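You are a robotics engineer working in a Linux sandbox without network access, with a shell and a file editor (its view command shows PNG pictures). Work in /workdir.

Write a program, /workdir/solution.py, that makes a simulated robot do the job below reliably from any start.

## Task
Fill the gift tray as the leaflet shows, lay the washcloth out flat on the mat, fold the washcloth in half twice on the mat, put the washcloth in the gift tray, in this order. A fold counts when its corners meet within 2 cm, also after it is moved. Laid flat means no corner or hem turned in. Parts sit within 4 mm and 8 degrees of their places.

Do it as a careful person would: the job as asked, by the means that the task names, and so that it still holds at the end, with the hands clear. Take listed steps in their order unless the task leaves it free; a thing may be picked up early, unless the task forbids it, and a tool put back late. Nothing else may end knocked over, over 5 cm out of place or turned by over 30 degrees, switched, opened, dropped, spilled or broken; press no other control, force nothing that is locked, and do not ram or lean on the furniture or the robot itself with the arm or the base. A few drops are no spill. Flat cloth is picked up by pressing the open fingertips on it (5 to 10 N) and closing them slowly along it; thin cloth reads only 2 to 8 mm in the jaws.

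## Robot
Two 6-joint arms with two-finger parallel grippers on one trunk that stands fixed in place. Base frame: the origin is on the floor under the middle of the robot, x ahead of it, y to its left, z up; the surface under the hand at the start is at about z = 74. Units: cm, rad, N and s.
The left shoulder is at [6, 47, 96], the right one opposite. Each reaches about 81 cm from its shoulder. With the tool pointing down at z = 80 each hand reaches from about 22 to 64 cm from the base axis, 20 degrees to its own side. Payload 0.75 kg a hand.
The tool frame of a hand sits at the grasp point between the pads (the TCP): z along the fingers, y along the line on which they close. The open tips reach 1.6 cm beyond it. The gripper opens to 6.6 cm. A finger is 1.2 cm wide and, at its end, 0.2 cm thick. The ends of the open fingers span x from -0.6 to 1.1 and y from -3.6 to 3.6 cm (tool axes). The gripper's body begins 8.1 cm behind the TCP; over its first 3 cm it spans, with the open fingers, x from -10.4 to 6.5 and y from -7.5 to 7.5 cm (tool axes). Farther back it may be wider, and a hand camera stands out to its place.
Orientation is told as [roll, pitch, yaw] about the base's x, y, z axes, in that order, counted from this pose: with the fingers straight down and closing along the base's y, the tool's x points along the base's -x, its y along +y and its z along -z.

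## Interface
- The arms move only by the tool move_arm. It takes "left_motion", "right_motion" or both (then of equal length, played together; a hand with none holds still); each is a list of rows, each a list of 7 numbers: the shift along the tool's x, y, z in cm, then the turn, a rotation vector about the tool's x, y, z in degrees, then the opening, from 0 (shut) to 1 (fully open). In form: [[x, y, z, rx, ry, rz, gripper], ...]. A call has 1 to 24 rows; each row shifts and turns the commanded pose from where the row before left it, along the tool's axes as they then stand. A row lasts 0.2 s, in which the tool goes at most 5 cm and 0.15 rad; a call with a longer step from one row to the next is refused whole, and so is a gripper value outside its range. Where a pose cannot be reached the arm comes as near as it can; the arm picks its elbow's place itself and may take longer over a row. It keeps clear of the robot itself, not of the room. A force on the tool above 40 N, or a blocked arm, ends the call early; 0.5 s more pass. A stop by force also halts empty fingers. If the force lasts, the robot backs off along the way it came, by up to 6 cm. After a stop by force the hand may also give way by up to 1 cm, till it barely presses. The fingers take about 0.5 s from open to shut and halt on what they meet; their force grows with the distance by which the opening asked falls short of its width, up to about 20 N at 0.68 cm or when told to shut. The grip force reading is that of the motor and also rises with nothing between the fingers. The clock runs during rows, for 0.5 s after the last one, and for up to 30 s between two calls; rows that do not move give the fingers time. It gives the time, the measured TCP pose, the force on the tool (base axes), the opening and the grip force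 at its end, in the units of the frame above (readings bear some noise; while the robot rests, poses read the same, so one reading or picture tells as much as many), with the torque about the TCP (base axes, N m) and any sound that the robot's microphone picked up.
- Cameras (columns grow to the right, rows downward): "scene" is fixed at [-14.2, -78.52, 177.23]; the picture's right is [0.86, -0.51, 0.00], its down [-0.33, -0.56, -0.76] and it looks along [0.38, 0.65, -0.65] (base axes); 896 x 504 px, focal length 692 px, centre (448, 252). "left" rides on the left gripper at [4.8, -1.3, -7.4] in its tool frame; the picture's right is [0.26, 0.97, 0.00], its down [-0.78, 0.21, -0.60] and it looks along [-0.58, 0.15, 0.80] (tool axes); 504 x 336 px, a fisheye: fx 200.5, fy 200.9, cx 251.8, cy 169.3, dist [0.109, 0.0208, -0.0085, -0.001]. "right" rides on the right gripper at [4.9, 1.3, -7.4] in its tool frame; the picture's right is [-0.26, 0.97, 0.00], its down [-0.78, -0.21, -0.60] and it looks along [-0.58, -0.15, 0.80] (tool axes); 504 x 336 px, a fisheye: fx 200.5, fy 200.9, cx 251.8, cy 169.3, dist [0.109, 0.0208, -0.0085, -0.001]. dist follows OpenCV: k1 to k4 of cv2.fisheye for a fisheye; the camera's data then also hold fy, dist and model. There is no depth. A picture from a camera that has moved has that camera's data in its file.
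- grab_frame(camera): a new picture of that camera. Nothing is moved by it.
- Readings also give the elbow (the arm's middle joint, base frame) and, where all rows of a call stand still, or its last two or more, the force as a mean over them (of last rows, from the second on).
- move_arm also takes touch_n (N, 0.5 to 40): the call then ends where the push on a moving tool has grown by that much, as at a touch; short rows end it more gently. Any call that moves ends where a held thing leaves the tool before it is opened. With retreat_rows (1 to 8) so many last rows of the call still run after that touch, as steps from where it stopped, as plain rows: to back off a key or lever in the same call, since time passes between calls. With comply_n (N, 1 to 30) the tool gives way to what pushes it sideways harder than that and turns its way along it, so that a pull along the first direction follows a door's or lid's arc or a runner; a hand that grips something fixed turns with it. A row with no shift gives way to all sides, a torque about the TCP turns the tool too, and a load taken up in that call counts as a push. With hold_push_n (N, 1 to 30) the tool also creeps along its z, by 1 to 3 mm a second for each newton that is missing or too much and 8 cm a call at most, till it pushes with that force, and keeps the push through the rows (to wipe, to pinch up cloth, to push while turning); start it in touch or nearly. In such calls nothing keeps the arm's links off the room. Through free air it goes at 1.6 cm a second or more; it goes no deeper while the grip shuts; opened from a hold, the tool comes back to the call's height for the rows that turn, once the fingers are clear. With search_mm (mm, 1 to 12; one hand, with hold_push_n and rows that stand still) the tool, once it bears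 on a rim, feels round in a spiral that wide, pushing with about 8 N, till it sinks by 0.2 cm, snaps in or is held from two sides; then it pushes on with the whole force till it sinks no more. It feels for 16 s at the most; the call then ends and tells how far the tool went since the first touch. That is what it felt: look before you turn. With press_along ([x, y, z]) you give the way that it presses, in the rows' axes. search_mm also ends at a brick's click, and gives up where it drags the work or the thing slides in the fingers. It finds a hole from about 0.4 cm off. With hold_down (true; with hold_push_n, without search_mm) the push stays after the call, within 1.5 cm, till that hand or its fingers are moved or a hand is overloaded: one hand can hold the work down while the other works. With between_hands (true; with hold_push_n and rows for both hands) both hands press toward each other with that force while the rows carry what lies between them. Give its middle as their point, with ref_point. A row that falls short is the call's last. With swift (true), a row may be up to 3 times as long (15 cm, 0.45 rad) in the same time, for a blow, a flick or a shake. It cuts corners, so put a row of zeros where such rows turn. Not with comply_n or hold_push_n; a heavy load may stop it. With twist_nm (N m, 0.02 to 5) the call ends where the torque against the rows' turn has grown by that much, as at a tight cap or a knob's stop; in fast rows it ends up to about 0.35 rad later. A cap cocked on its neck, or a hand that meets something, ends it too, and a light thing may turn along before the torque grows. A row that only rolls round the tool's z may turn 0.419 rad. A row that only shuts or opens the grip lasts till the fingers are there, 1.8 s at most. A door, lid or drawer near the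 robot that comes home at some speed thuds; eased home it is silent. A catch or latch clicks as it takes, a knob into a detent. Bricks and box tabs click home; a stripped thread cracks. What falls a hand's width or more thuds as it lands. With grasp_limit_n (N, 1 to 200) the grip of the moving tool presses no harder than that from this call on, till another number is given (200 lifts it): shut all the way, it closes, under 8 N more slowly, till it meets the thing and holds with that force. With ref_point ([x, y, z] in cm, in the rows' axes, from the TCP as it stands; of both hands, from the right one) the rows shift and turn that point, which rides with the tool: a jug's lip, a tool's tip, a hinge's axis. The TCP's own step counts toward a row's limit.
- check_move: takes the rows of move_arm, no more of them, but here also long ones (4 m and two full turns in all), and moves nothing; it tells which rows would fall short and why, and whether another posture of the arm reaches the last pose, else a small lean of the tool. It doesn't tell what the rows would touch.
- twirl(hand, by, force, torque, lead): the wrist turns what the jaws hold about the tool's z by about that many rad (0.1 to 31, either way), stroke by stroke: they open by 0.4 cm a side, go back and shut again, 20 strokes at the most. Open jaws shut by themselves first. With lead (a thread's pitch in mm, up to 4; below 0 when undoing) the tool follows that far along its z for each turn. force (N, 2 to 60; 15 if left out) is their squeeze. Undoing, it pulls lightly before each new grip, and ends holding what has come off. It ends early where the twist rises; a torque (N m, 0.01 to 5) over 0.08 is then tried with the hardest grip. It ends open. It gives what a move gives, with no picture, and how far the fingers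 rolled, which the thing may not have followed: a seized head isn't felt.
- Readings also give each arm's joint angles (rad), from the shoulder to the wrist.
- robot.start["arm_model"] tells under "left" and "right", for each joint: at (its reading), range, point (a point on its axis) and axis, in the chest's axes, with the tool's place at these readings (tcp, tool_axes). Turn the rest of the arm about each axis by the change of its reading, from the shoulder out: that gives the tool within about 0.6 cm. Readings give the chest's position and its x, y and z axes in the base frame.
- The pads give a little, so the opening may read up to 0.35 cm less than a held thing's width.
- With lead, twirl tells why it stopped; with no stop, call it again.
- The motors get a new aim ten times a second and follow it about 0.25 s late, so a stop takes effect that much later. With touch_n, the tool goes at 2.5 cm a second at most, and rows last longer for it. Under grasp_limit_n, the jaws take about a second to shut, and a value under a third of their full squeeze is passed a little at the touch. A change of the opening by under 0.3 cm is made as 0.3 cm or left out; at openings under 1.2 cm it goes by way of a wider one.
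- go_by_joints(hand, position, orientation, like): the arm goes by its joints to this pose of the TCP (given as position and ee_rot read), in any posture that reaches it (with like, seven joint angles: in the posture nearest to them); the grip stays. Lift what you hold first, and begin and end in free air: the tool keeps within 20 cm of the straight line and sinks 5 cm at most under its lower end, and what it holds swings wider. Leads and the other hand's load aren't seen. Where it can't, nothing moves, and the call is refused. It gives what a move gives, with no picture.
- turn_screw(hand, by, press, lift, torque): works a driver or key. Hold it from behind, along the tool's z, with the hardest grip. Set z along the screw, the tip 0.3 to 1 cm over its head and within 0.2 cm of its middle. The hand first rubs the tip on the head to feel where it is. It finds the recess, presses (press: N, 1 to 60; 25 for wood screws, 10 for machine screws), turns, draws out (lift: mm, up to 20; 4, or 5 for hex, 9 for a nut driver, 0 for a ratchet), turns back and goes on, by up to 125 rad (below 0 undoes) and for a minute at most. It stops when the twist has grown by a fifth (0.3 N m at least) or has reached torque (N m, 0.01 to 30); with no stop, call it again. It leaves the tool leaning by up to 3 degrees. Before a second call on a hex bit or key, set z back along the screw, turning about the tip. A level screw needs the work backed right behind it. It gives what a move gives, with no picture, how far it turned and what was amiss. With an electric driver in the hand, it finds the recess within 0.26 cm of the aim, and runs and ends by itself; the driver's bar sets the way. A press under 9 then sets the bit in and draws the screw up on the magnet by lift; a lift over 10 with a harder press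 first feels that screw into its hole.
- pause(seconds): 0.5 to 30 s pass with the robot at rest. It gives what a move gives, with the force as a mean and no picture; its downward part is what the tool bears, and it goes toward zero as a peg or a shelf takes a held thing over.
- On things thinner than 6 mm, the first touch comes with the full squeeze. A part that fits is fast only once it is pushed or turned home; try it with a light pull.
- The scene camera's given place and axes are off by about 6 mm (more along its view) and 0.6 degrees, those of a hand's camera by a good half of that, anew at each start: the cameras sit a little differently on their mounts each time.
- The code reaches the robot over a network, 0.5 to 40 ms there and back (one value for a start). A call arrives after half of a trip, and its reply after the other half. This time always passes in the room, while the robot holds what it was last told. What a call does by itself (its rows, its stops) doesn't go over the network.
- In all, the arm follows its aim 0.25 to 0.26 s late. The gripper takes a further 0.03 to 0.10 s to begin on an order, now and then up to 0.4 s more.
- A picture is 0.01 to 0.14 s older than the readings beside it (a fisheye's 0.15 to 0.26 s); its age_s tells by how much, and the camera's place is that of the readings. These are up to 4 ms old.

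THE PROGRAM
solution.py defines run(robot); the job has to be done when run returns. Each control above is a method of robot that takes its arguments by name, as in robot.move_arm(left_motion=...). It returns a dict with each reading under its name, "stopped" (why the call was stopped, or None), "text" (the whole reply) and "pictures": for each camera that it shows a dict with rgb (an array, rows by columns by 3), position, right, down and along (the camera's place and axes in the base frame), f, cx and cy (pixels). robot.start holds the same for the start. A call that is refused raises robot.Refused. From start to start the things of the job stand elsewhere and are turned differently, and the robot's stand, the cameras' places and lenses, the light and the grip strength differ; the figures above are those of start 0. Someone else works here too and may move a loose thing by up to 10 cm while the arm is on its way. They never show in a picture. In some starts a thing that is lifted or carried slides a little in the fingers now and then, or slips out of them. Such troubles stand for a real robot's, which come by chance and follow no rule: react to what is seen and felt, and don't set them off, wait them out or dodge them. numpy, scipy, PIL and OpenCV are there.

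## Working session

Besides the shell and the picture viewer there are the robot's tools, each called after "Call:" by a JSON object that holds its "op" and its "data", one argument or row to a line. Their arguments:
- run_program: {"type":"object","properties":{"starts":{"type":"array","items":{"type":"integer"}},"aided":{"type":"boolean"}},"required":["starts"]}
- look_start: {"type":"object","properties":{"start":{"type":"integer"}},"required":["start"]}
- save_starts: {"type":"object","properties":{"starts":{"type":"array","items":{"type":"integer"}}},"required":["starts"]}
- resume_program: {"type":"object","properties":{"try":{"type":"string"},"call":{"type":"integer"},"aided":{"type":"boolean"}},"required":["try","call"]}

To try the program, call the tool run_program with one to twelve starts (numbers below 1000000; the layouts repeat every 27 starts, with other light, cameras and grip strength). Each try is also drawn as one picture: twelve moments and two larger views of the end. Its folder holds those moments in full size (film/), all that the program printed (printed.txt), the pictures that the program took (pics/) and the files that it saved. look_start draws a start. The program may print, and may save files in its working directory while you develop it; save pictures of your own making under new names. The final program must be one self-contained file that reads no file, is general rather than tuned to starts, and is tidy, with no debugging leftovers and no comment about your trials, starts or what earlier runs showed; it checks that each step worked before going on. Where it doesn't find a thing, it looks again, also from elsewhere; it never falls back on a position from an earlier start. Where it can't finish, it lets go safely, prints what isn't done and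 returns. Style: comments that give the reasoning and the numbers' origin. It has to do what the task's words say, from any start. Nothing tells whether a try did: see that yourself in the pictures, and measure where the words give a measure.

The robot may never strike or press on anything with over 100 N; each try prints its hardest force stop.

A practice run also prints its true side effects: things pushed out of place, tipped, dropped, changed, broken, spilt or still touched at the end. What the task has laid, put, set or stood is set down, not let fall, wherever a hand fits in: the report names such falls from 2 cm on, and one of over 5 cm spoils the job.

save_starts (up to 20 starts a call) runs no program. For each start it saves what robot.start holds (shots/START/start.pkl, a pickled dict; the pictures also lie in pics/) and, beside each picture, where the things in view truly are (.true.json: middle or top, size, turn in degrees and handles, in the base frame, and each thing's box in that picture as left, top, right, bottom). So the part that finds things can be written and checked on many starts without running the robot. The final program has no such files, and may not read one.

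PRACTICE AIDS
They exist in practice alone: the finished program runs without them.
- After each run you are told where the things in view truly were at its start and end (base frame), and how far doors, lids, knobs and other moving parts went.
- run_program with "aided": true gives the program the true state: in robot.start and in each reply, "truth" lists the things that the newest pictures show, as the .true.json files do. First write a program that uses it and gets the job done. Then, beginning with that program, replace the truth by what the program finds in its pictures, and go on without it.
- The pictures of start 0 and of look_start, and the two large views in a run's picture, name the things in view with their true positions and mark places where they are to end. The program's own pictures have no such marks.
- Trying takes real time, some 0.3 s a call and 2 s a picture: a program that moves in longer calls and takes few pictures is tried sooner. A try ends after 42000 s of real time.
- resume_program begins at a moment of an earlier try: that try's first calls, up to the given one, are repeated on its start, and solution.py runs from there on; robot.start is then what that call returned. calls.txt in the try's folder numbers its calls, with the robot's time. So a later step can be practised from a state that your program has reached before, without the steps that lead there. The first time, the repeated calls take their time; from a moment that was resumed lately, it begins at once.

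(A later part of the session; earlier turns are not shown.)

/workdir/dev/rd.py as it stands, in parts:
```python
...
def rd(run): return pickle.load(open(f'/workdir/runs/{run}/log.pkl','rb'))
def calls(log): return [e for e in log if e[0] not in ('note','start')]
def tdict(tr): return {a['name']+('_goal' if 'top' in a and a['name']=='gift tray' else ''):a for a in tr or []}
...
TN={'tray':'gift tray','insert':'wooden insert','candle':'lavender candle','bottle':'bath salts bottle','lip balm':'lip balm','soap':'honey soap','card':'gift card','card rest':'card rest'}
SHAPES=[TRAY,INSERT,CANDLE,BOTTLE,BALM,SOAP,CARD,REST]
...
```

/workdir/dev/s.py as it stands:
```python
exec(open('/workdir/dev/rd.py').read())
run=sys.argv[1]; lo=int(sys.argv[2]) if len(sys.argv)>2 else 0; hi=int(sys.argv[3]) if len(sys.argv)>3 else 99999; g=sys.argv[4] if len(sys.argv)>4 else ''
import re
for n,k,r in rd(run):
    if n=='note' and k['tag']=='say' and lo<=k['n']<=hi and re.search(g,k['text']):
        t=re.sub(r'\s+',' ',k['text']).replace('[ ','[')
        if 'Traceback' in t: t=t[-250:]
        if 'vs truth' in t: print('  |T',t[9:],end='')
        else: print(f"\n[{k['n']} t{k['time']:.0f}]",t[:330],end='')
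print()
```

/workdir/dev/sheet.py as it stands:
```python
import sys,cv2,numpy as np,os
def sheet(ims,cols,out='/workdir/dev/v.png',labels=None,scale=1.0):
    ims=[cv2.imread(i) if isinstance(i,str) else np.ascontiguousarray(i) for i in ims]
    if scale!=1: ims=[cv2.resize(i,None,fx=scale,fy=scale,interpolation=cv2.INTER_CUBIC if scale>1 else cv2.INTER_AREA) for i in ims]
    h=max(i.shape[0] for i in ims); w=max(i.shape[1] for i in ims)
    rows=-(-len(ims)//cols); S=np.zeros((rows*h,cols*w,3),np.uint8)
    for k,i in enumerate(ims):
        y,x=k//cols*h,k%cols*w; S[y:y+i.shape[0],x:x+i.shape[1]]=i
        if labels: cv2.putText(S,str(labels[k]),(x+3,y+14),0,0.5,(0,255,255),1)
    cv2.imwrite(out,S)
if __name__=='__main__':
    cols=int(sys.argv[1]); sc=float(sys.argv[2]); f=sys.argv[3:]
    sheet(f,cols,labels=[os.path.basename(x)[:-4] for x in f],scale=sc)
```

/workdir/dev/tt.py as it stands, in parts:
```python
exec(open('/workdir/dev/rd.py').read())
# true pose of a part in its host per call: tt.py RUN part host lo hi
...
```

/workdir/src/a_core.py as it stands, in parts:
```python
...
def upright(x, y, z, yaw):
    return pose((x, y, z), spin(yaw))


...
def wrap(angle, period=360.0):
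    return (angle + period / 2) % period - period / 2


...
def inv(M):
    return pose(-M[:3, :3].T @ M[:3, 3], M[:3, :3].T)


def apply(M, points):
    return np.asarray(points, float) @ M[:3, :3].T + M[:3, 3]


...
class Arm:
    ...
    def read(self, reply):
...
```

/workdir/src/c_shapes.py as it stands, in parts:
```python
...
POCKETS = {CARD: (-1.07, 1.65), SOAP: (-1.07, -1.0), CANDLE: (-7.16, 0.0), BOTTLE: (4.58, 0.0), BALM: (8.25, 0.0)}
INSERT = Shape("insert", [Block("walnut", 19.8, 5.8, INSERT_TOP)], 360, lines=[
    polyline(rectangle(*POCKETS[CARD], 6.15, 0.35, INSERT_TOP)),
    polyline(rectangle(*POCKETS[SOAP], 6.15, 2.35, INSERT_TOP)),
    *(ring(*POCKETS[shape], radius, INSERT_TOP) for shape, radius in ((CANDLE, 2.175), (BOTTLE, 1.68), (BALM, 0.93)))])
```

Call:
{"op": "run_program", "data": {
  "starts": [135,57,141,146,147,152,153,154,158],
  "aided": true
}}

```text
start 135: the program ran to its end; ended at 369 s after 294 calls; force stops 0; side effects: none; picture: runs/013_start135/film.png
truly, at the start (base frame, cm): gift tray middle [37.8, -21.3, 75.3], turned -111.0 degrees; wooden insert middle [23.1, 39.9, 75.5], turned -87.0 degrees; lavender candle middle [29.2, -22.8, 77.1], turned -111.0 degrees; bath salts bottle middle [39.9, -17.3, 78.2], turned -111.0 degrees; lip balm middle [36.6, -25.7, 77.8], turned -111.0 degrees; honey soap middle [32.2, -14.9, 77.1], turned -103.0 degrees; gift card middle [31.6, 41.1, 78.3], turned -108.0 degrees; washcloth middle [54.1, 40.4, 76.0], its own corners [[51.6, 42.2, 74.3], [49.6, 26.5, 74.5], [63.5, 39.9, 74.3], [60.9, 49.1, 74.3]], 35% lying open; mat top [39.4, 9.0, 74.2], turned -90.0 degrees; gift tray top [34.7, -20.1, 74.6], turned -111.0 degrees; card rest middle [31.6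, 41.1, 75.3], turned -108.0 degrees; leaflet middle [69.9, 15.6, 87.3], turned -83.0 degrees
truly, at the end (base frame, cm): gift tray middle [36.9, -28.5, 75.2], turned -114.0 degrees; wooden insert middle [46.2, -32.6, 76.0], turned -113.0 degrees; lavender candle middle [49.1, -26.0, 78.4], turned -114.0 degrees; bath salts bottle middle [44.3, -36.7, 79.5], turned -113.0 degrees; lip balm middle [43.0, -40.2, 79.1], turned -125.0 degrees; honey soap middle [45.7, -31.2, 78.3], turned -113.0 degrees; gift card middle [48.2, -32.1, 79.4], turned -113.0 degrees; washcloth middle [54.1, 40.4, 76.0], its own corners [[51.6, 42.2, 74.3], [49.6, 26.5, 74.5], [63.5, 39.9, 74.3], [60.9, 49.1, 74.3]], 35% lying open; mat top [39.4, 9.0, 74.2], turned -90.0 degrees; gift tray top [33.8, -27.2, 74.5], turned -114.0 degrees; card rest middle [30.3, 37.5, 75.3], turned -108.0 degrees
sim 368.6 real 977 cpu 29

start 57: the program ran to its end; ended at 118 s after 121 calls; force stops 0; side effects: none; picture: runs/013_start57/film.png
truly, at the start (base frame, cm): gift tray middle [38.9, -28.6, 75.3], turned -154.0 degrees; wooden insert middle [25.4, 30.3, 75.5], turned -87.0 degrees; lavender candle middle [31.5, -23.9, 77.2], turned -154.0 degrees; bath salts bottle middle [43.1, -27.1, 78.2], turned -154.0 degrees; lip balm middle [35.0, -31.1, 77.8], turned -154.0 degrees; honey soap middle [39.1, -20.1, 77.1], turned -146.0 degrees; gift card middle [34.7, 33.5, 78.3], turned -124.0 degrees; washcloth middle [44.3, 29.6, 76.3], its own corners [[43.4, 30.3, 74.2], [37.9, 20.5, 74.5], [51.1, 32.6, 74.9], [52.9, 37.0, 74.3]], 25% lying open; mat top [39.4, -1.0, 74.2], turned -90.0 degrees; gift tray top [37.4, -25.6, 74.7], turned -154.0 degrees; card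 rest middle [34.7, 33.5, 75.3], turned -124.0 degrees
truly, at the end (base frame, cm): gift tray middle [38.9, -28.6, 75.3], turned -154.0 degrees; wooden insert middle [25.4, 30.3, 75.5], turned -87.0 degrees; lavender candle middle [31.5, -23.9, 77.2], turned -154.0 degrees; bath salts bottle middle [43.1, -27.1, 78.2], turned -154.0 degrees; lip balm middle [35.0, -31.1, 77.8], turned -154.0 degrees; honey soap middle [39.1, -20.1, 77.1], turned -146.0 degrees; gift card middle [34.7, 33.5, 78.3], turned -124.0 degrees; washcloth middle [44.3, 29.6, 76.3], its own corners [[43.4, 30.3, 74.2], [37.9, 20.5, 74.5], [51.1, 32.6, 74.9], [52.9, 37.0, 74.3]], 25% lying open; mat top [39.4, -1.0, 74.2], turned -90.0 degrees; gift tray top [37.4, -25.6, 74.7], turned -154.0 degrees; leaflet middle [74.4, -8.5, 87.3], turned -76.0 degrees; card rest middle [34.7, 33.5, 75.3], turned -124.0 degrees
EXC Trouble('the lip balm was not found')
sim 117.8 real 265 cpu 15

start 141: the program ran to its end; ended at 666 s after 550 calls; force stops 1, the hardest at 62 N; side effects: none; picture: runs/013_start141/film.png
truly, at the start (base frame, cm): gift tray middle [36.5, -34.5, 75.3], turned 23.0 degrees; wooden insert middle [34.5, 20.3, 75.7], turned -64.0 degrees; lavender candle middle [43.6, -39.6, 77.0], turned 23.0 degrees; bath salts bottle middle [32.1, -35.8, 78.2], turned 23.0 degrees; lip balm middle [40.4, -32.2, 77.8], turned 23.0 degrees; honey soap middle [35.8, -42.9, 76.9], turned 31.0 degrees; gift card middle [21.9, 31.4, 78.3], turned -100.0 degrees; washcloth middle [49.2, 31.4, 76.4], its own corners [[48.3, 32.4, 74.3], [42.7, 22.4, 74.4], [58.1, 28.3, 75.1], [57.5, 38.2, 74.3]], 28% lying open; mat top [39.4, -1.0, 74.2], turned -90.0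 degrees; gift tray top [37.8, -37.5, 74.6], turned 23.0 degrees; card rest middle [21.9, 31.4, 75.3], turned -100.0 degrees; leaflet middle [72.8, -8.2, 87.3], turned -94.0 degrees
truly, at the end (base frame, cm): gift tray middle [41.2, -38.4, 75.2], turned 23.0 degrees; wooden insert middle [37.1, -29.0, 76.0], turned 23.0 degrees; lavender candle middle [30.8, -31.7, 79.6], turned -5.0 degrees; bath salts bottle middle [36.9, -39.7, 78.1], turned 23.0 degrees; lip balm middle [45.2, -36.2, 77.7], turned 23.0 degrees; honey soap middle [36.7, -30.3, 78.6], turned 23.0 degrees; gift card middle [35.5, -27.7, 79.4], turned 23.0 degrees; washcloth middle [49.2, 31.4, 76.4], its own corners [[48.3, 32.4, 74.3], [42.7, 22.4, 74.4], [58.1, 28.3, 75.1], [57.5, 38.2, 74.3]], 28% lying open; mat top [39.4, -1.0, 74.2], turned -90.0 degrees; gift tray top [42.5, -41.5, 74.5], turned 23.0 degrees; card rest middle [29.8, -0.5, 75.5], turned -70.0 degrees
EXC Trouble('the candle could not be handled')
sim 666.4 real 1689 cpu 37

start 146: the program ran to its end; ended at 269 s after 207 calls; force stops 0; side effects: none; picture: runs/013_start146/film.png
truly, at the start (base frame, cm): gift tray middle [34.9, -35.0, 75.4], turned 18.0 degrees; wooden insert middle [22.9, 22.8, 75.5], turned -92.0 degrees; lavender candle middle [41.4, -40.8, 77.1], turned 18.0 degrees; bath salts bottle middle [30.4, -35.9, 78.2], turned 18.0 degrees; lip balm middle [39.0, -33.2, 77.9], turned 18.0 degrees; honey soap middle [33.4, -43.4, 77.0], turned 26.0 degrees; gift card middle [35.7, 22.1, 78.3], turned -104.0 degrees; washcloth middle [47.4, 22.3, 76.1], its own corners [[46.1, 23.3, 74.2], [41.8, 12.7, 75.0], [56.7, 21.6, 74.3], [55.1, 30.5, 74.4]], 29% lying open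; mat top [39.4, -11.0, 74.2], turned -90.0 degrees; gift tray top [35.9, -38.1, 74.6], turned 18.0 degrees; card rest middle [35.7, 22.1, 75.3], turned -104.0 degrees; leaflet middle [73.4, -24.6, 87.3], turned -102.0 degrees
truly, at the end (base frame, cm): gift tray middle [45.5, -47.7, 75.2], turned 18.0 degrees; wooden insert middle [42.9, -38.0, 77.0], turned 17.0 degrees; lavender candle middle [52.1, -53.5, 77.0], turned 18.0 degrees; bath salts bottle middle [41.1, -48.6, 78.1], turned 18.0 degrees; lip balm middle [49.6, -45.9, 77.7], turned 18.0 degrees; honey soap middle [44.0, -56.1, 76.9], turned 26.0 degrees; gift card middle [35.5, 22.1, 78.3], turned -103.0 degrees; washcloth middle [47.4, 22.3, 76.1], its own corners [[46.1, 23.3, 74.2], [41.8, 12.7, 75.0], [56.7, 21.6, 74.3], [55.1, 30.5, 74.4]], 29% lying open; mat top [39.4, -11.0, 74.2], turned -90.0 degrees; gift tray top [46.5, -50.8, 74.5], turned 18.0 degrees; card rest middle [35.5, 22.1, 75.3], turned -103.0 degrees; leaflet middle [73.4, -24.6, 87.3], turned -102.0 degrees
EXC Trouble('the insert could not be handled')
sim 269.2 real 627 cpu 20

start 147: the program ran to its end; ended at 308 s after 248 calls; force stops 0; side effects: none; picture: runs/013_start147/film.png
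truly, at the start (base frame, cm): gift tray middle [55.2, -41.1, 75.3], turned -123.0 degrees; wooden insert middle [33.6, 21.5, 75.5], turned -79.0 degrees; lavender candle middle [46.5, -40.7, 77.1], turned -123.0 degrees; bath salts bottle middle [58.1, -37.6, 78.2], turned -123.0 degrees; lip balm middle [53.2, -45.1, 77.8], turned -123.0 degrees; honey soap middle [51.2, -33.6, 77.1], turned -115.0 degrees; gift card middle [48.5, 23.6, 78.3], turned -118.0 degrees; washcloth middle [57.8, 19.9, 76.1], its own corners [[55.1, 22.7, 74.3], [49.9, 10.4, 75.4], [66.5, 14.9, 74.3], [67.0, 24.9, 74.3]], 33% lying open; mat top [49.4, -11.0, 74.2], turned -90.0 degrees; gift tray top [52.5, -39.3, 74.6], turned -123.0 degrees; card rest middle [48.5, 23.6, 75.3], turned -118.0 degrees
truly, at the end (base frame, cm): gift tray middle [45.6, -48.0, 75.2], turned -124.0 degrees; wooden insert middle [54.2, -53.6, 76.0], turned -123.0 degrees; lavender candle middle [58.1, -47.5, 78.4], turned -123.0 degrees; bath salts bottle middle [51.7, -57.4, 79.5], turned -122.0 degrees; lip balm middle [49.7, -60.5, 79.1], turned -124.0 degrees; honey soap middle [54.0, -52.1, 78.3], turned -123.0 degrees; gift card middle [56.2, -53.5, 79.4], turned -123.0 degrees; washcloth middle [57.8, 19.8, 76.1], its own corners [[55.1, 22.7, 74.3], [49.9, 10.4, 75.2], [66.5, 14.9, 74.3], [67.0, 24.9, 74.3]], 33% lying open; mat top [49.4, -11.0, 74.2], turned -90.0 degrees; gift tray top [42.8, -46.2, 74.5], turned -124.0 degrees; card rest middle [48.4, 23.7, 75.3], turned -118.0 degrees
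sim 308.2 real 808 cpu 20

start 152: the program ran to its end; ended at 470 s after 376 calls; force stops 0; side effects: none; picture: runs/013_start152/film.png
truly, at the start (base frame, cm): gift tray middle [45.4, -29.6, 75.3], turned -50.0 degrees; wooden insert middle [24.7, 34.8, 75.5], turned -98.0 degrees; lavender candle middle [42.6, -37.9, 77.1], turned -50.0 degrees; bath salts bottle middle [42.9, -25.9, 78.3], turned -50.0 degrees; lip balm middle [48.7, -32.8, 77.8], turned -50.0 degrees; honey soap middle [37.1, -31.4, 77.0], turned -42.0 degrees; gift card middle [34.3, 34.8, 78.3], turned -81.0 degrees; washcloth middle [53.7, 27.7, 76.2], its own corners [[52.1, 29.7, 74.3], [46.4, 18.6, 74.6], [57.3, 17.9, 78.8], [63.0, 34.5, 74.3]], 33% lying open; mat top [39.4, -1.0, 74.2], turned -90.0 degrees; gift tray top [42.9, -31.8, 74.6], turned -50.0 degrees; card rest middle [34.3, 34.8, 75.3], turned -81.0 degrees
truly, at the end (base frame, cm): gift tray middle [43.5, -41.2, 75.2], turned -57.0 degrees; wooden insert middle [52.0, -35.5, 76.0], turned -57.0 degrees; lavender candle middle [48.1, -29.4, 78.4], turned -57.0 degrees; bath salts bottle middle [54.5, -39.5, 79.5], turned -51.0 degrees; lip balm middle [56.6, -42.5, 79.1], turned -55.0 degrees; honey soap middle [50.6, -35.2, 78.3], turned -57.0 degrees; gift card middle [52.8, -33.7, 79.4], turned -57.0 degrees; washcloth middle [53.7, 27.7, 76.2], its own corners [[52.1, 29.7, 74.3], [46.4, 18.6, 74.6], [57.3, 17.9, 78.8], [63.0, 34.5, 74.3]], 33% lying open; mat top [39.4, -1.0, 74.2], turned -90.0 degrees; gift tray top [40.8, -43.0, 74.5], turned -57.0 degrees; card rest middle [34.3, 34.9, 75.3], turned -81.0 degrees
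sim 470.3 real 1166 cpu 31

start 153: the program ran to its end; ended at 346 s after 271 calls; force stops 0; side effects: none; picture: runs/013_start153/film.png
truly, at the start (base frame, cm): gift tray middle [37.3, -45.2, 75.2], turned 134.0 degrees; wooden insert middle [24.6, 34.1, 75.5], turned -81.0 degrees; lavender candle middle [39.7, -36.8, 77.0], turned 134.0 degrees; bath salts bottle middle [40.1, -48.8, 78.1], turned 134.0 degrees; lip balm middle [33.9, -42.3, 77.7], turned 134.0 degrees; honey soap middle [45.5, -42.9, 76.9], turned 142.0 degrees; gift card middle [37.4, 42.1, 78.3], turned -62.0 degrees; washcloth middle [55.7, 30.3, 75.9], its own corners [[52.7, 31.5, 74.3], [55.2, 16.0, 74.5], [65.9, 31.0, 74.3], [60.0, 40.5, 74.3]], 34% lying open; mat top [39.4, -1.0, 74.2], turned -90.0 degrees; gift tray top [39.7, -42.9, 74.5], turned 134.0 degrees; leaflet middle [73.5, -13.9, 87.3], turned -86.0 degrees; card rest middle [37.4, 42.1, 75.3], turned -62.0 degrees
truly, at the end (base frame, cm): gift tray middle [47.1, -48.4, 75.2], turned 133.0 degrees; wooden insert middle [39.7, -55.3, 76.0], turned 133.0 degrees; lavender candle middle [44.7, -60.5, 78.4], turned 134.0 degrees; bath salts bottle middle [36.6, -52.0, 79.5], turned 141.0 degrees; lip balm middle [33.9, -49.2, 79.1], turned 135.0 degrees; honey soap middle [41.3, -55.4, 78.3], turned 133.0 degrees; gift card middle [39.5, -57.8, 80.1], turned 134.0 degrees; washcloth middle [55.7, 30.3, 75.9], its own corners [[52.7, 31.5, 74.3], [55.2, 16.0, 74.5], [65.9, 31.0, 74.3], [60.0, 40.5, 74.3]], 34% lying open; mat top [39.4, -1.0, 74.2], turned -90.0 degrees; gift tray top [49.5, -46.1, 74.5], turned 133.0 degrees; card rest middle [37.8, 42.1, 75.3], turned -61.0 degrees
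sim 345.6 real 903 cpu 20

start 154: the program ran to its end; ended at 403 s after 307 calls; force stops 0; side effects: none; picture: runs/013_start154/film.png
truly, at the start (base frame, cm): gift tray middle [37.4, -45.6, 75.3], turned -169.0 degrees; wooden insert middle [24.8, 13.3, 75.5], turned -88.0 degrees; lavender candle middle [31.6, -39.1, 77.2], turned -169.0 degrees; bath salts bottle middle [42.0, -45.3, 78.2], turned -169.0 degrees; lip balm middle [33.1, -47.0, 77.8], turned -169.0 degrees; honey soap middle [39.9, -37.5, 77.1], turned -161.0 degrees; gift card middle [39.2, 16.3, 78.3], turned -101.0 degrees; washcloth middle [44.8, 11.4, 76.3], its own corners [[42.4, 13.2, 74.3], [37.4, 2.7, 75.3], [46.2, 3.3, 78.0], [53.8, 16.9, 74.3]], 31% lying open; mat top [39.4, -21.0, 74.2], turned -90.0 degrees; gift tray top [36.8, -42.4, 74.7], turned -169.0 degrees; card rest middle [39.2, 16.3, 75.3], turned -101.0 degrees; leaflet middle [68.7, -35.4, 87.3], turned -94.0 degrees
truly, at the end (base frame, cm): gift tray middle [40.5, -57.8, 75.2], turned -171.0 degrees; wooden insert middle [42.1, -67.8, 76.0], turned -171.0 degrees; lavender candle middle [56.0, -63.4, 76.1], turned -80.0 degrees; bath salts bottle middle [45.1, -57.6, 78.1], turned -171.0 degrees; lip balm middle [36.2, -59.0, 77.7], turned -171.0 degrees; honey soap middle [42.9, -66.7, 78.3], turned -171.0 degrees; gift card middle [43.4, -69.3, 79.4], turned -170.0 degrees; washcloth middle [44.8, 11.3, 76.3], its own corners [[42.4, 13.0, 74.3], [37.4, 2.6, 75.3], [46.2, 3.2, 77.9], [53.8, 16.9, 74.3]], 30% lying open; mat top [39.4, -21.0, 74.2], turned -90.0 degrees; gift tray top [40.0, -54.5, 74.5], turned -171.0 degrees; leaflet middle [68.7, -35.4, 87.3], turned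 -94.0 degrees; card rest middle [39.1, 16.2, 75.3], turned -101.0 degrees
EXC Trouble('the candle could not be handled')
sim 403.0 real 988 cpu 34

start 158: the program ran to its end; ended at 369 s after 287 calls; force stops 0; side effects: none; picture: runs/013_start158/film.png
truly, at the start (base frame, cm): gift tray middle [44.0, -23.1, 75.3], turned 121.0 degrees; wooden insert middle [38.2, 40.2, 75.5], turned 89.0 degrees; lavender candle middle [48.1, -15.4, 77.2], turned 121.0 degrees; bath salts bottle middle [45.9, -27.3, 78.2], turned 121.0 degrees; lip balm middle [41.2, -19.5, 77.8], turned 121.0 degrees; honey soap middle [52.5, -22.7, 77.0], turned 129.0 degrees; gift card middle [27.8, 49.8, 78.3], turned -55.0 degrees; washcloth middle [49.2, 41.4, 76.4], its own corners [[48.3, 42.3, 74.3], [42.7, 32.3, 74.4], [58.1, 38.3, 75.1], [57.5, 48.1, 74.3]], 28% lying open; mat top [39.4, 9.0, 74.2], turned -90.0 degrees; gift tray top [46.8, -21.4, 74.6], turned 121.0 degrees; card rest middle [27.8, 49.8, 75.3], turned -55.0 degrees
truly, at the end (base frame, cm): gift tray middle [41.2, -26.6, 75.2], turned 119.0 degrees; wooden insert middle [32.4, -31.4, 77.5], turned 120.0 degrees; lavender candle middle [44.8, -19.8, 77.0], turned 130.0 degrees; bath salts bottle middle [42.0, -34.1, 76.1], turned 138.0 degrees; lip balm middle [35.7, -26.0, 75.3], turned 128.0 degrees; honey soap middle [47.1, -28.7, 75.6], turned 129.0 degrees; gift card middle [27.8, 49.8, 78.3], turned -55.0 degrees; washcloth middle [49.2, 41.4, 76.4], its own corners [[48.3, 42.3, 74.3], [42.7, 32.4, 74.4], [58.1, 38.3, 75.1], [57.5, 48.1, 74.3]], 28% lying open; mat top [39.4, 9.0, 74.2], turned -90.0 degrees; gift tray top [44.1, -25.0, 74.5], turned 119.0 degrees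; card rest middle [27.8, 49.8, 75.3], turned -55.0 degrees
EXC Trouble('the insert could not be handled')
sim 368.6 real 949 cpu 24
```

```bash
cd /workdir; for s in 135 141 146 147 152 153 154 158; do echo "== $s"; python3 dev/s.py 013_start$s 0 999 'LOST|STOP|SHORT|way' | sed 's/^\[\([0-9]*\) t[0-9]*\]/\1/; s/way \[.*\]/w/; s/STOP stopped in row [0-9]* ([a-z]* hand): the/STOP/; s/; the commanded.*//' | cut -c1-70 | tr '\n' ';' ; echo; done; python3 dev/s.py 013_start146 88 125 . | cut -c1-130
```

```text
== 135
;73 STOP force on the tool changed by as much as was asked;126 w;156 w;182 w;211 w;235 w;258 w;270 w;
== 141
;89 w;116 STOP force on the tool passed its limit at 62 N (the readings are ;117 LOST the left hand missed the card rest;168 w;193 w;225 w;240 w;253 w;267 w;283 LOST the candle would not go into the insert;303 w;317 w;332 w;347 w;361 LOST the candle would not go into the insert;379 w;395 w;408 w;421 w;435 LOST the candle would not go into the insert;469 w;483 w;498 w;511 w;526 LOST the candle is not in its seat;538 LOST the candle cannot be brought within reach;
== 146
;56 SHORT ["left hand out of reach, approached as far as the arm can: r;57 SHORT ["left hand out of reach, approached as far as the arm can: r;65 LOST the insert cannot be brought within reach;75 SHORT ["left hand out of reach, approached as far as the arm can: r;84 LOST the insert cannot be brought within reach;94 SHORT ["left hand out of reach, approached as far as the arm can: r;95 SHORT ["left hand out of reach, approached as far as the arm can: r;103 LOST the insert cannot be brought within reach;113 SHORT ["left hand out of reach, approached as far as the arm can: ;122 LOST the insert cannot be brought within reach;132 SHORT ["left hand out of reach, approached as far as the arm can: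 ;133 STOP force on the tool changed by as much as was asked;177 w;195 LOST the insert is not in its seat;
== 147
;88 w;127 w;152 w;176 w;203 w;226 w;
== 152
;73 STOP force on the tool changed by as much as was asked;111 LOST the right hand missed the insert;151 w;170 LOST the insert is not in its seat;197 STOP held thing left the tool;197 LOST the insert slipped out of the right hand;222 w;247 w;272 w;306 w;330 w;354 w;
== 153
;101 w;144 w;172 w;200 w;225 w;248 w;
== 154
;105 w;124 LOST the right hand missed the card;141 LOST the right hand missed the card;166 w;181 w;205 w;220 w;246 w;262 LOST the candle is not in its seat;283 STOP held thing left the tool;283 LOST the candle slipped out of the right hand;289 LOST the candle cannot be brought within reach;295 LOST the candle cannot be brought within reach;301 LOST the candle cannot be brought within reach;
== 158
;87 w;104 w;119 LOST the insert would not go into the tray;147 w;173 w;188 LOST the insert would not go into the tray;216 w;233 LOST the insert is not in its seat;254 LOST the insert is no longer where it was;275 LOST the insert is no longer where it was;

[93 t113] refit insert [-0. 0.03 -0.15 -0.24 0.11 -0.04] 0.83 243  |T  [-0.06 -0. 0.01] 0.3
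[94 t114] SHORT ["left hand out of reach, approached as far as the arm can: row 3 (row 3: the arm would meet the robot's body; sho
[95 t117] SHORT ["left hand out of reach, approached as far as the arm can: row 12 (row 12: the arm would meet the robot's body; s
[103 t129] LOST the insert cannot be brought within reach
[112 t140] refit insert [0. 0.01 -0.13 -0.37 -0.02 -0.11] 0.88 252  |T  [-0.05 -0.01 0.02] 0.3
[113 t141] SHORT ["left hand out of reach, approached as far as the arm can: row 3 (row 3: the arm would meet the robot's body; sh
[122 t156] LOST the insert cannot be brought within reach
```

```bash
cd /workdir && cat > dev/sw.py <<'E'
exec(open('/workdir/dev/rd.py').read())
import re
# sweep steps with the truth: sw.py RUN lo hi
run,lo,hi=sys.argv[1],int(sys.argv[2]),int(sys.argv[3]); log=rd(run); C=calls(log); tr={}; TR={}; part=None
for i,(nm,k,r) in enumerate(C):
    tr={**tr,**tdict(r.get('truth'))}; TR[i+1]=tr
SH={s.name:s for s in SHAPES}
for n,k,r in log:
    if n!='note' or k['tag']!='say': continue
    t=k['text']; w=t.split()[0]
    if w=='refit' and ' held' in t: part=t[6:t.index(' held')]
    if not lo<=k['n']<=hi: continue
    v=[float(x) for x in re.findall(r'-?\d+\.\d*',t)]
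    if w=='way': print(run[9:],k['n'],part,'way',v[:2])
    if w=='seated': print('  ',t)
    if w=='sweep':
        sh=SH[part]; a,b=TR[k['n']][TN[part]],TR[k['n']]['gift tray' if sh is INSERT else 'wooden insert']
        e=apply(inv(upright(*b['centre'],b['yaw'])),a['centre'])-((0,10.2,1.2+1.5) if sh is INSERT else (*POCKETS[sh],1.5+sh.size[2]/2))
        print(f"   aim {v[0]:+.2f},{v[1]:+.2f},{v[2]:+.2f} est {v[3]:+.2f},{v[4]:+.2f},{v[5]:+.2f} F{v[-1]:3.0f} | true mid {e[0]:+.2f},{e[1]:+.2f},{e[2]:+.2f} t{a['tilt']} y{wrap(a['yaw']-b['yaw']):.0f} host {b['centre'][0]},{b['centre'][1]},{b['yaw']:.0f}")
E
python3 dev/sw.py 013_start146 170 195; python3 dev/sw.py 013_start152 150 170;  python3 dev/sw.py 013_start158 85 115; python3 dev/sw.py 013_start153 140 160; python3 dev/sw.py 013_start141 225 252;  python3 dev/sw.py 013_start154 246 262
```

```text
146 177 insert way [-1.0, 1.0]
   aim +0.28,-0.28,-0.15 est +0.38,-0.25,-0.02 F  8 | true mid +0.38,-0.07,+0.00 t4 y0 host 45.8,-48.1,17
   aim +0.28,+0.35,-0.14 est +0.42,-0.23,+0.00 F  8 | true mid +0.38,-0.07,+0.00 t5 y0 host 45.8,-48.1,17
   aim +0.28,+0.70,-0.14 est +0.44,+0.21,-0.22 F  2 | true mid +0.44,+0.12,-0.30 t5 y0 host 45.7,-47.9,17
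   aim -0.35,+0.31,-0.34 est -0.10,+0.41,-0.50 F -3 | true mid +0.03,+0.14,-0.50 t6 y1 host 45.6,-47.7,17
   aim -0.70,+0.31,-0.45 est -0.40,+0.49,-0.52 F -3 | true mid -0.08,+0.24,-0.60 t6 y0 host 45.5,-47.7,18
   aim -0.50,+0.31,-0.45 est -0.41,+0.42,-0.51 F -2 | true mid -0.11,+0.14,-0.60 t6 y0 host 45.5,-47.7,18
   aim -0.35,+0.16,-0.90 est +0.03,+0.30,-0.87 F  3 | true mid +0.43,-0.14,-0.90 t6 y-1 host 45.5,-47.7,18
   aim +0.03,+0.30,-2.30 est +0.34,+0.28,-1.62 F 18 | true mid +0.52,-0.17,-0.90 t6 y-1 host 45.5,-47.7,18
   seated insert [ 0.05  0.13  0.61 -1.02  1.53 -2.44] 0.36
   seated insert [ 0.39  0.28  1.04 -0.42 -5.72  0.03] 0.9
152 151 insert way [-1.0, 1.0]
   aim +0.28,-0.28,-0.15 est +0.34,-0.08,+0.12 F  2 | true mid +0.13,+0.11,+0.00 t5 y0 host 44.5,-42.3,-59
   aim +0.28,+0.35,-0.00 est +0.38,+0.11,-0.02 F  0 | true mid +0.23,+0.28,-0.20 t6 y0 host 44.6,-42.2,-59
   aim +0.28,+0.70,-0.14 est +0.56,+0.83,-0.17 F  0 | true mid +0.32,+0.23,-0.30 t5 y0 host 45.3,-41.9,-59
   aim -0.35,+0.93,-0.29 est +0.13,+0.83,-0.26 F -0 | true mid -0.10,+0.12,-0.40 t6 y0 host 45.3,-41.9,-59
   aim -0.70,+0.93,-0.38 est +0.04,+0.75,-0.54 F  0 | true mid -0.15,+0.04,-0.70 t6 y0 host 45.3,-41.8,-59
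   aim -1.05,+0.93,-0.45 est -0.29,+0.74,-0.66 F -2 | true mid -0.11,+0.01,-0.80 t6 y-1 host 45.2,-41.6,-58
   aim -0.39,+0.93,-0.45 est -0.36,+0.87,-0.61 F -1 | true mid -0.14,+0.15,-0.70 t6 y0 host 45.2,-41.6,-58
   aim -0.24,+0.78,-0.90 est -0.48,+0.97,-1.25 F -2 | true mid -0.02,-0.05,-1.40 t1 y0 host 45.3,-41.4,-58
   aim -0.48,+0.97,-2.30 est -0.22,+1.02,-1.77 F  6 | true mid +0.12,-0.01,-1.90 t1 y0 host 45.3,-41.4,-58
   seated insert [-0.51  0.07 -0.53 -0.37  2.91  0.54] 0.22
   seated insert [ 0.16  0.41 -0.4   0.49  0.87  1.01] 0.25
158 87 insert way [1.0, 1.0]
   aim -0.28,-0.28,-0.15 est -0.19,-0.21,-0.05 F  2 | true mid -0.06,-0.01,-0.10 t5 y0 host 43.7,-27.5,121
   aim -0.28,+0.35,-0.17 est -0.11,+0.09,-0.09 F -4 | true mid +0.01,+0.30,-0.20 t5 y0 host 43.6,-27.5,121
   aim -0.28,+0.70,-0.21 est -0.19,+0.44,-0.02 F -2 | true mid -0.04,+0.21,-0.10 t5 y0 host 43.3,-27.7,121
   aim +0.35,+0.54,-0.21 est +0.11,+0.77,-0.18 F  1 | true mid +0.13,+0.11,-0.20 t5 y0 host 42.9,-27.8,121
   aim +0.70,+0.54,-0.30 est +0.57,+0.48,-0.26 F  0 | true mid -0.02,-0.03,-0.30 t5 y1 host 42.8,-27.3,120
   aim +0.67,+0.54,-0.40 est +0.61,+0.34,-0.31 F  2 | true mid +0.16,-0.03,-0.40 t5 y0 host 42.9,-27.2,121
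   aim +0.52,+0.39,-0.90 est +0.76,+0.25,-0.76 F  3 | true mid +0.14,-0.25,-0.80 t5 y0 host 42.9,-27.2,121
   aim +0.76,+0.25,-2.30 est +0.72,+0.15,-1.31 F 28 | true mid +0.06,-0.20,-0.90 t6 y1 host 42.9,-27.1,121
158 104 insert way [-1.0, 1.0]
   aim +0.28,-0.28,-0.15 est +0.17,-0.24,-0.12 F  1 | true mid -0.51,-0.56,-0.20 t5 y-1 host 42.9,-27.1,121
   aim +0.28,+0.35,-0.24 est +0.32,+0.29,-0.28 F -2 | true mid -0.29,+0.00,-0.40 t6 y0 host 42.9,-27.1,121
   aim -0.35,+0.39,-0.40 est -0.16,+0.46,-0.37 F  2 | true mid -0.77,+0.18,-0.50 t7 y0 host 42.9,-27.1,121
   aim -0.26,+0.39,-0.40 est -0.51,+0.24,-0.35 F -1 | true mid -1.14,-0.06,-0.40 t7 y-1 host 42.9,-27.1,121
   aim -0.11,+0.24,-0.90 est -0.19,+0.04,-0.79 F  1 | true mid -0.77,-0.41,-0.90 t6 y0 host 42.9,-27.1,121
   aim -0.19,+0.04,-2.30 est -0.15,-0.06,-1.35 F 28 | true mid -0.68,-0.46,-0.90 t6 y0 host 42.9,-27.1,121
153 144 card way [1.0, 1.0]
   aim -0.28,-0.28,-0.15 est -0.74,-0.30,+0.40 F 12 | true mid -0.45,+0.52,-0.10 t13 y0 host 40.3,-55.5,134
   aim -0.28,+0.35,+0.28 est -0.38,+0.20,+0.51 F -2 | true mid -0.25,+1.01,+0.00 t12 y2 host 40.2,-55.5,134
   aim +0.35,+0.30,+0.28 est +0.16,+0.18,+0.51 F -2 | true mid +0.32,+0.88,+0.00 t12 y1 host 40.2,-55.5,134
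   aim +0.26,+0.30,-0.40 est +0.00,+0.04,+0.28 F 19 | true mid +0.25,+0.81,-0.10 t13 y1 host 40.2,-55.5,134
   aim +0.11,+0.15,-0.90 est -0.35,-0.05,-0.60 F  4 | true mid -0.16,-0.04,-0.40 t7 y0 host 40.2,-55.6,134
   aim -0.35,-0.05,-2.00 est -1.00,-0.23,-1.33 F 15 | true mid -0.66,+0.02,-0.90 t16 y0 host 40.3,-55.5,134
   seated card [-0.42  0.    0.08 -0.6   0.22  2.25] 0.36
   seated card [0.05 0.   0.08 0.28 0.05 0.27] 0.55
141 225 candle way [-1.0, -0.09]
   aim +0.28,+0.02,-0.15 est +0.28,+0.19,-0.15 F  0 | true mid -0.32,+0.16,+0.00 t8 y1 host 38.6,-29.7,24
   aim -0.35,-0.03,-0.27 est -0.04,+0.04,-0.00 F -1 | true mid -0.59,+0.06,+0.20 t9 y1 host 38.5,-29.7,24
   aim -0.70,-0.06,-0.27 est -0.08,+0.03,+0.02 F  1 | true mid -0.63,-0.04,+0.20 t9 y1 host 38.5,-29.7,24
   aim -1.05,-0.09,-0.27 est -0.73,-0.08,+0.08 F  1 | true mid -0.94,-0.09,+0.30 t9 y0 host 38.2,-29.8,25
   aim -0.83,-0.07,-0.40 est -0.56,-0.09,-0.03 F 12 | true mid -0.80,-0.04,+0.20 t6 y0 host 38.2,-29.8,25
   aim -0.68,-0.06,-0.90 est -0.06,-0.02,-0.50 F 11 | true mid +0.00,+0.03,-0.20 t12 y2 host 38.2,-29.8,25
   aim -0.06,-0.02,-2.00 est +0.54,-0.04,-1.01 F 28 | true mid +0.45,+0.04,-0.50 t20 y3 host 38.2,-29.8,25
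141 240 candle way [1.0, 0.08]
   aim -0.28,-0.02,-0.15 est -0.20,-0.03,-0.16 F  0 | true mid -0.27,+0.15,+0.40 t29 y3 host 38.2,-29.8,25
   aim +0.35,+0.03,-0.28 est +0.48,+0.02,-0.42 F  0 | true mid +0.44,+0.26,+0.10 t29 y3 host 38.2,-29.8,25
   aim +0.57,+0.05,-0.40 est +0.49,+0.03,-0.42 F -0 | true mid +0.44,+0.26,+0.10 t29 y3 host 38.2,-29.8,25
   aim +0.42,+0.04,-0.90 est +0.76,+0.02,-0.69 F -0 | true mid +0.18,+0.17,-0.20 t21 y4 host 38.3,-29.7,25
   aim +0.76,+0.02,-2.00 est +1.11,-0.11,-1.05 F 29 | true mid +0.45,+0.04,-0.50 t21 y3 host 38.3,-29.7,25
154 246 candle way [0.82, -0.57]
   aim -0.23,+0.16,-0.15 est -0.11,+0.16,-0.38 F  1 | true mid +0.14,-0.08,-0.30 t8 y0 host 43.0,-68.2,-170
   aim +0.29,-0.20,-0.45 est +0.12,-0.06,-0.41 F -2 | true mid +0.32,-0.22,-0.30 t9 y0 host 42.9,-68.2,-170
   aim +0.58,-0.40,-0.45 est +0.34,-0.12,-0.31 F -2 | true mid +0.32,-0.22,-0.20 t9 y0 host 42.7,-68.1,-170
   aim +0.37,-0.25,-0.45 est +0.46,-0.23,-0.64 F  3 | true mid +0.32,-0.22,-0.50 t9 y1 host 42.5,-68.0,-170
   aim +0.24,-0.17,-0.90 est +0.67,-0.27,-1.38 F  0 | true mid -0.12,+0.04,-1.30 t0 y1 host 42.2,-67.9,-171
   aim +0.67,-0.27,-2.00 est +0.54,-0.27,-1.76 F 12 | true mid -0.02,+0.02,-1.60 t0 y1 host 42.3,-67.9,-171
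   seated candle [ 0.64 -0.28 -0.23 -0.03 -0.86 -0.02] 0.82
   seated candle [ 0.12 -0.75 -0.31  0.7   0.41  3.33] 0.83
```

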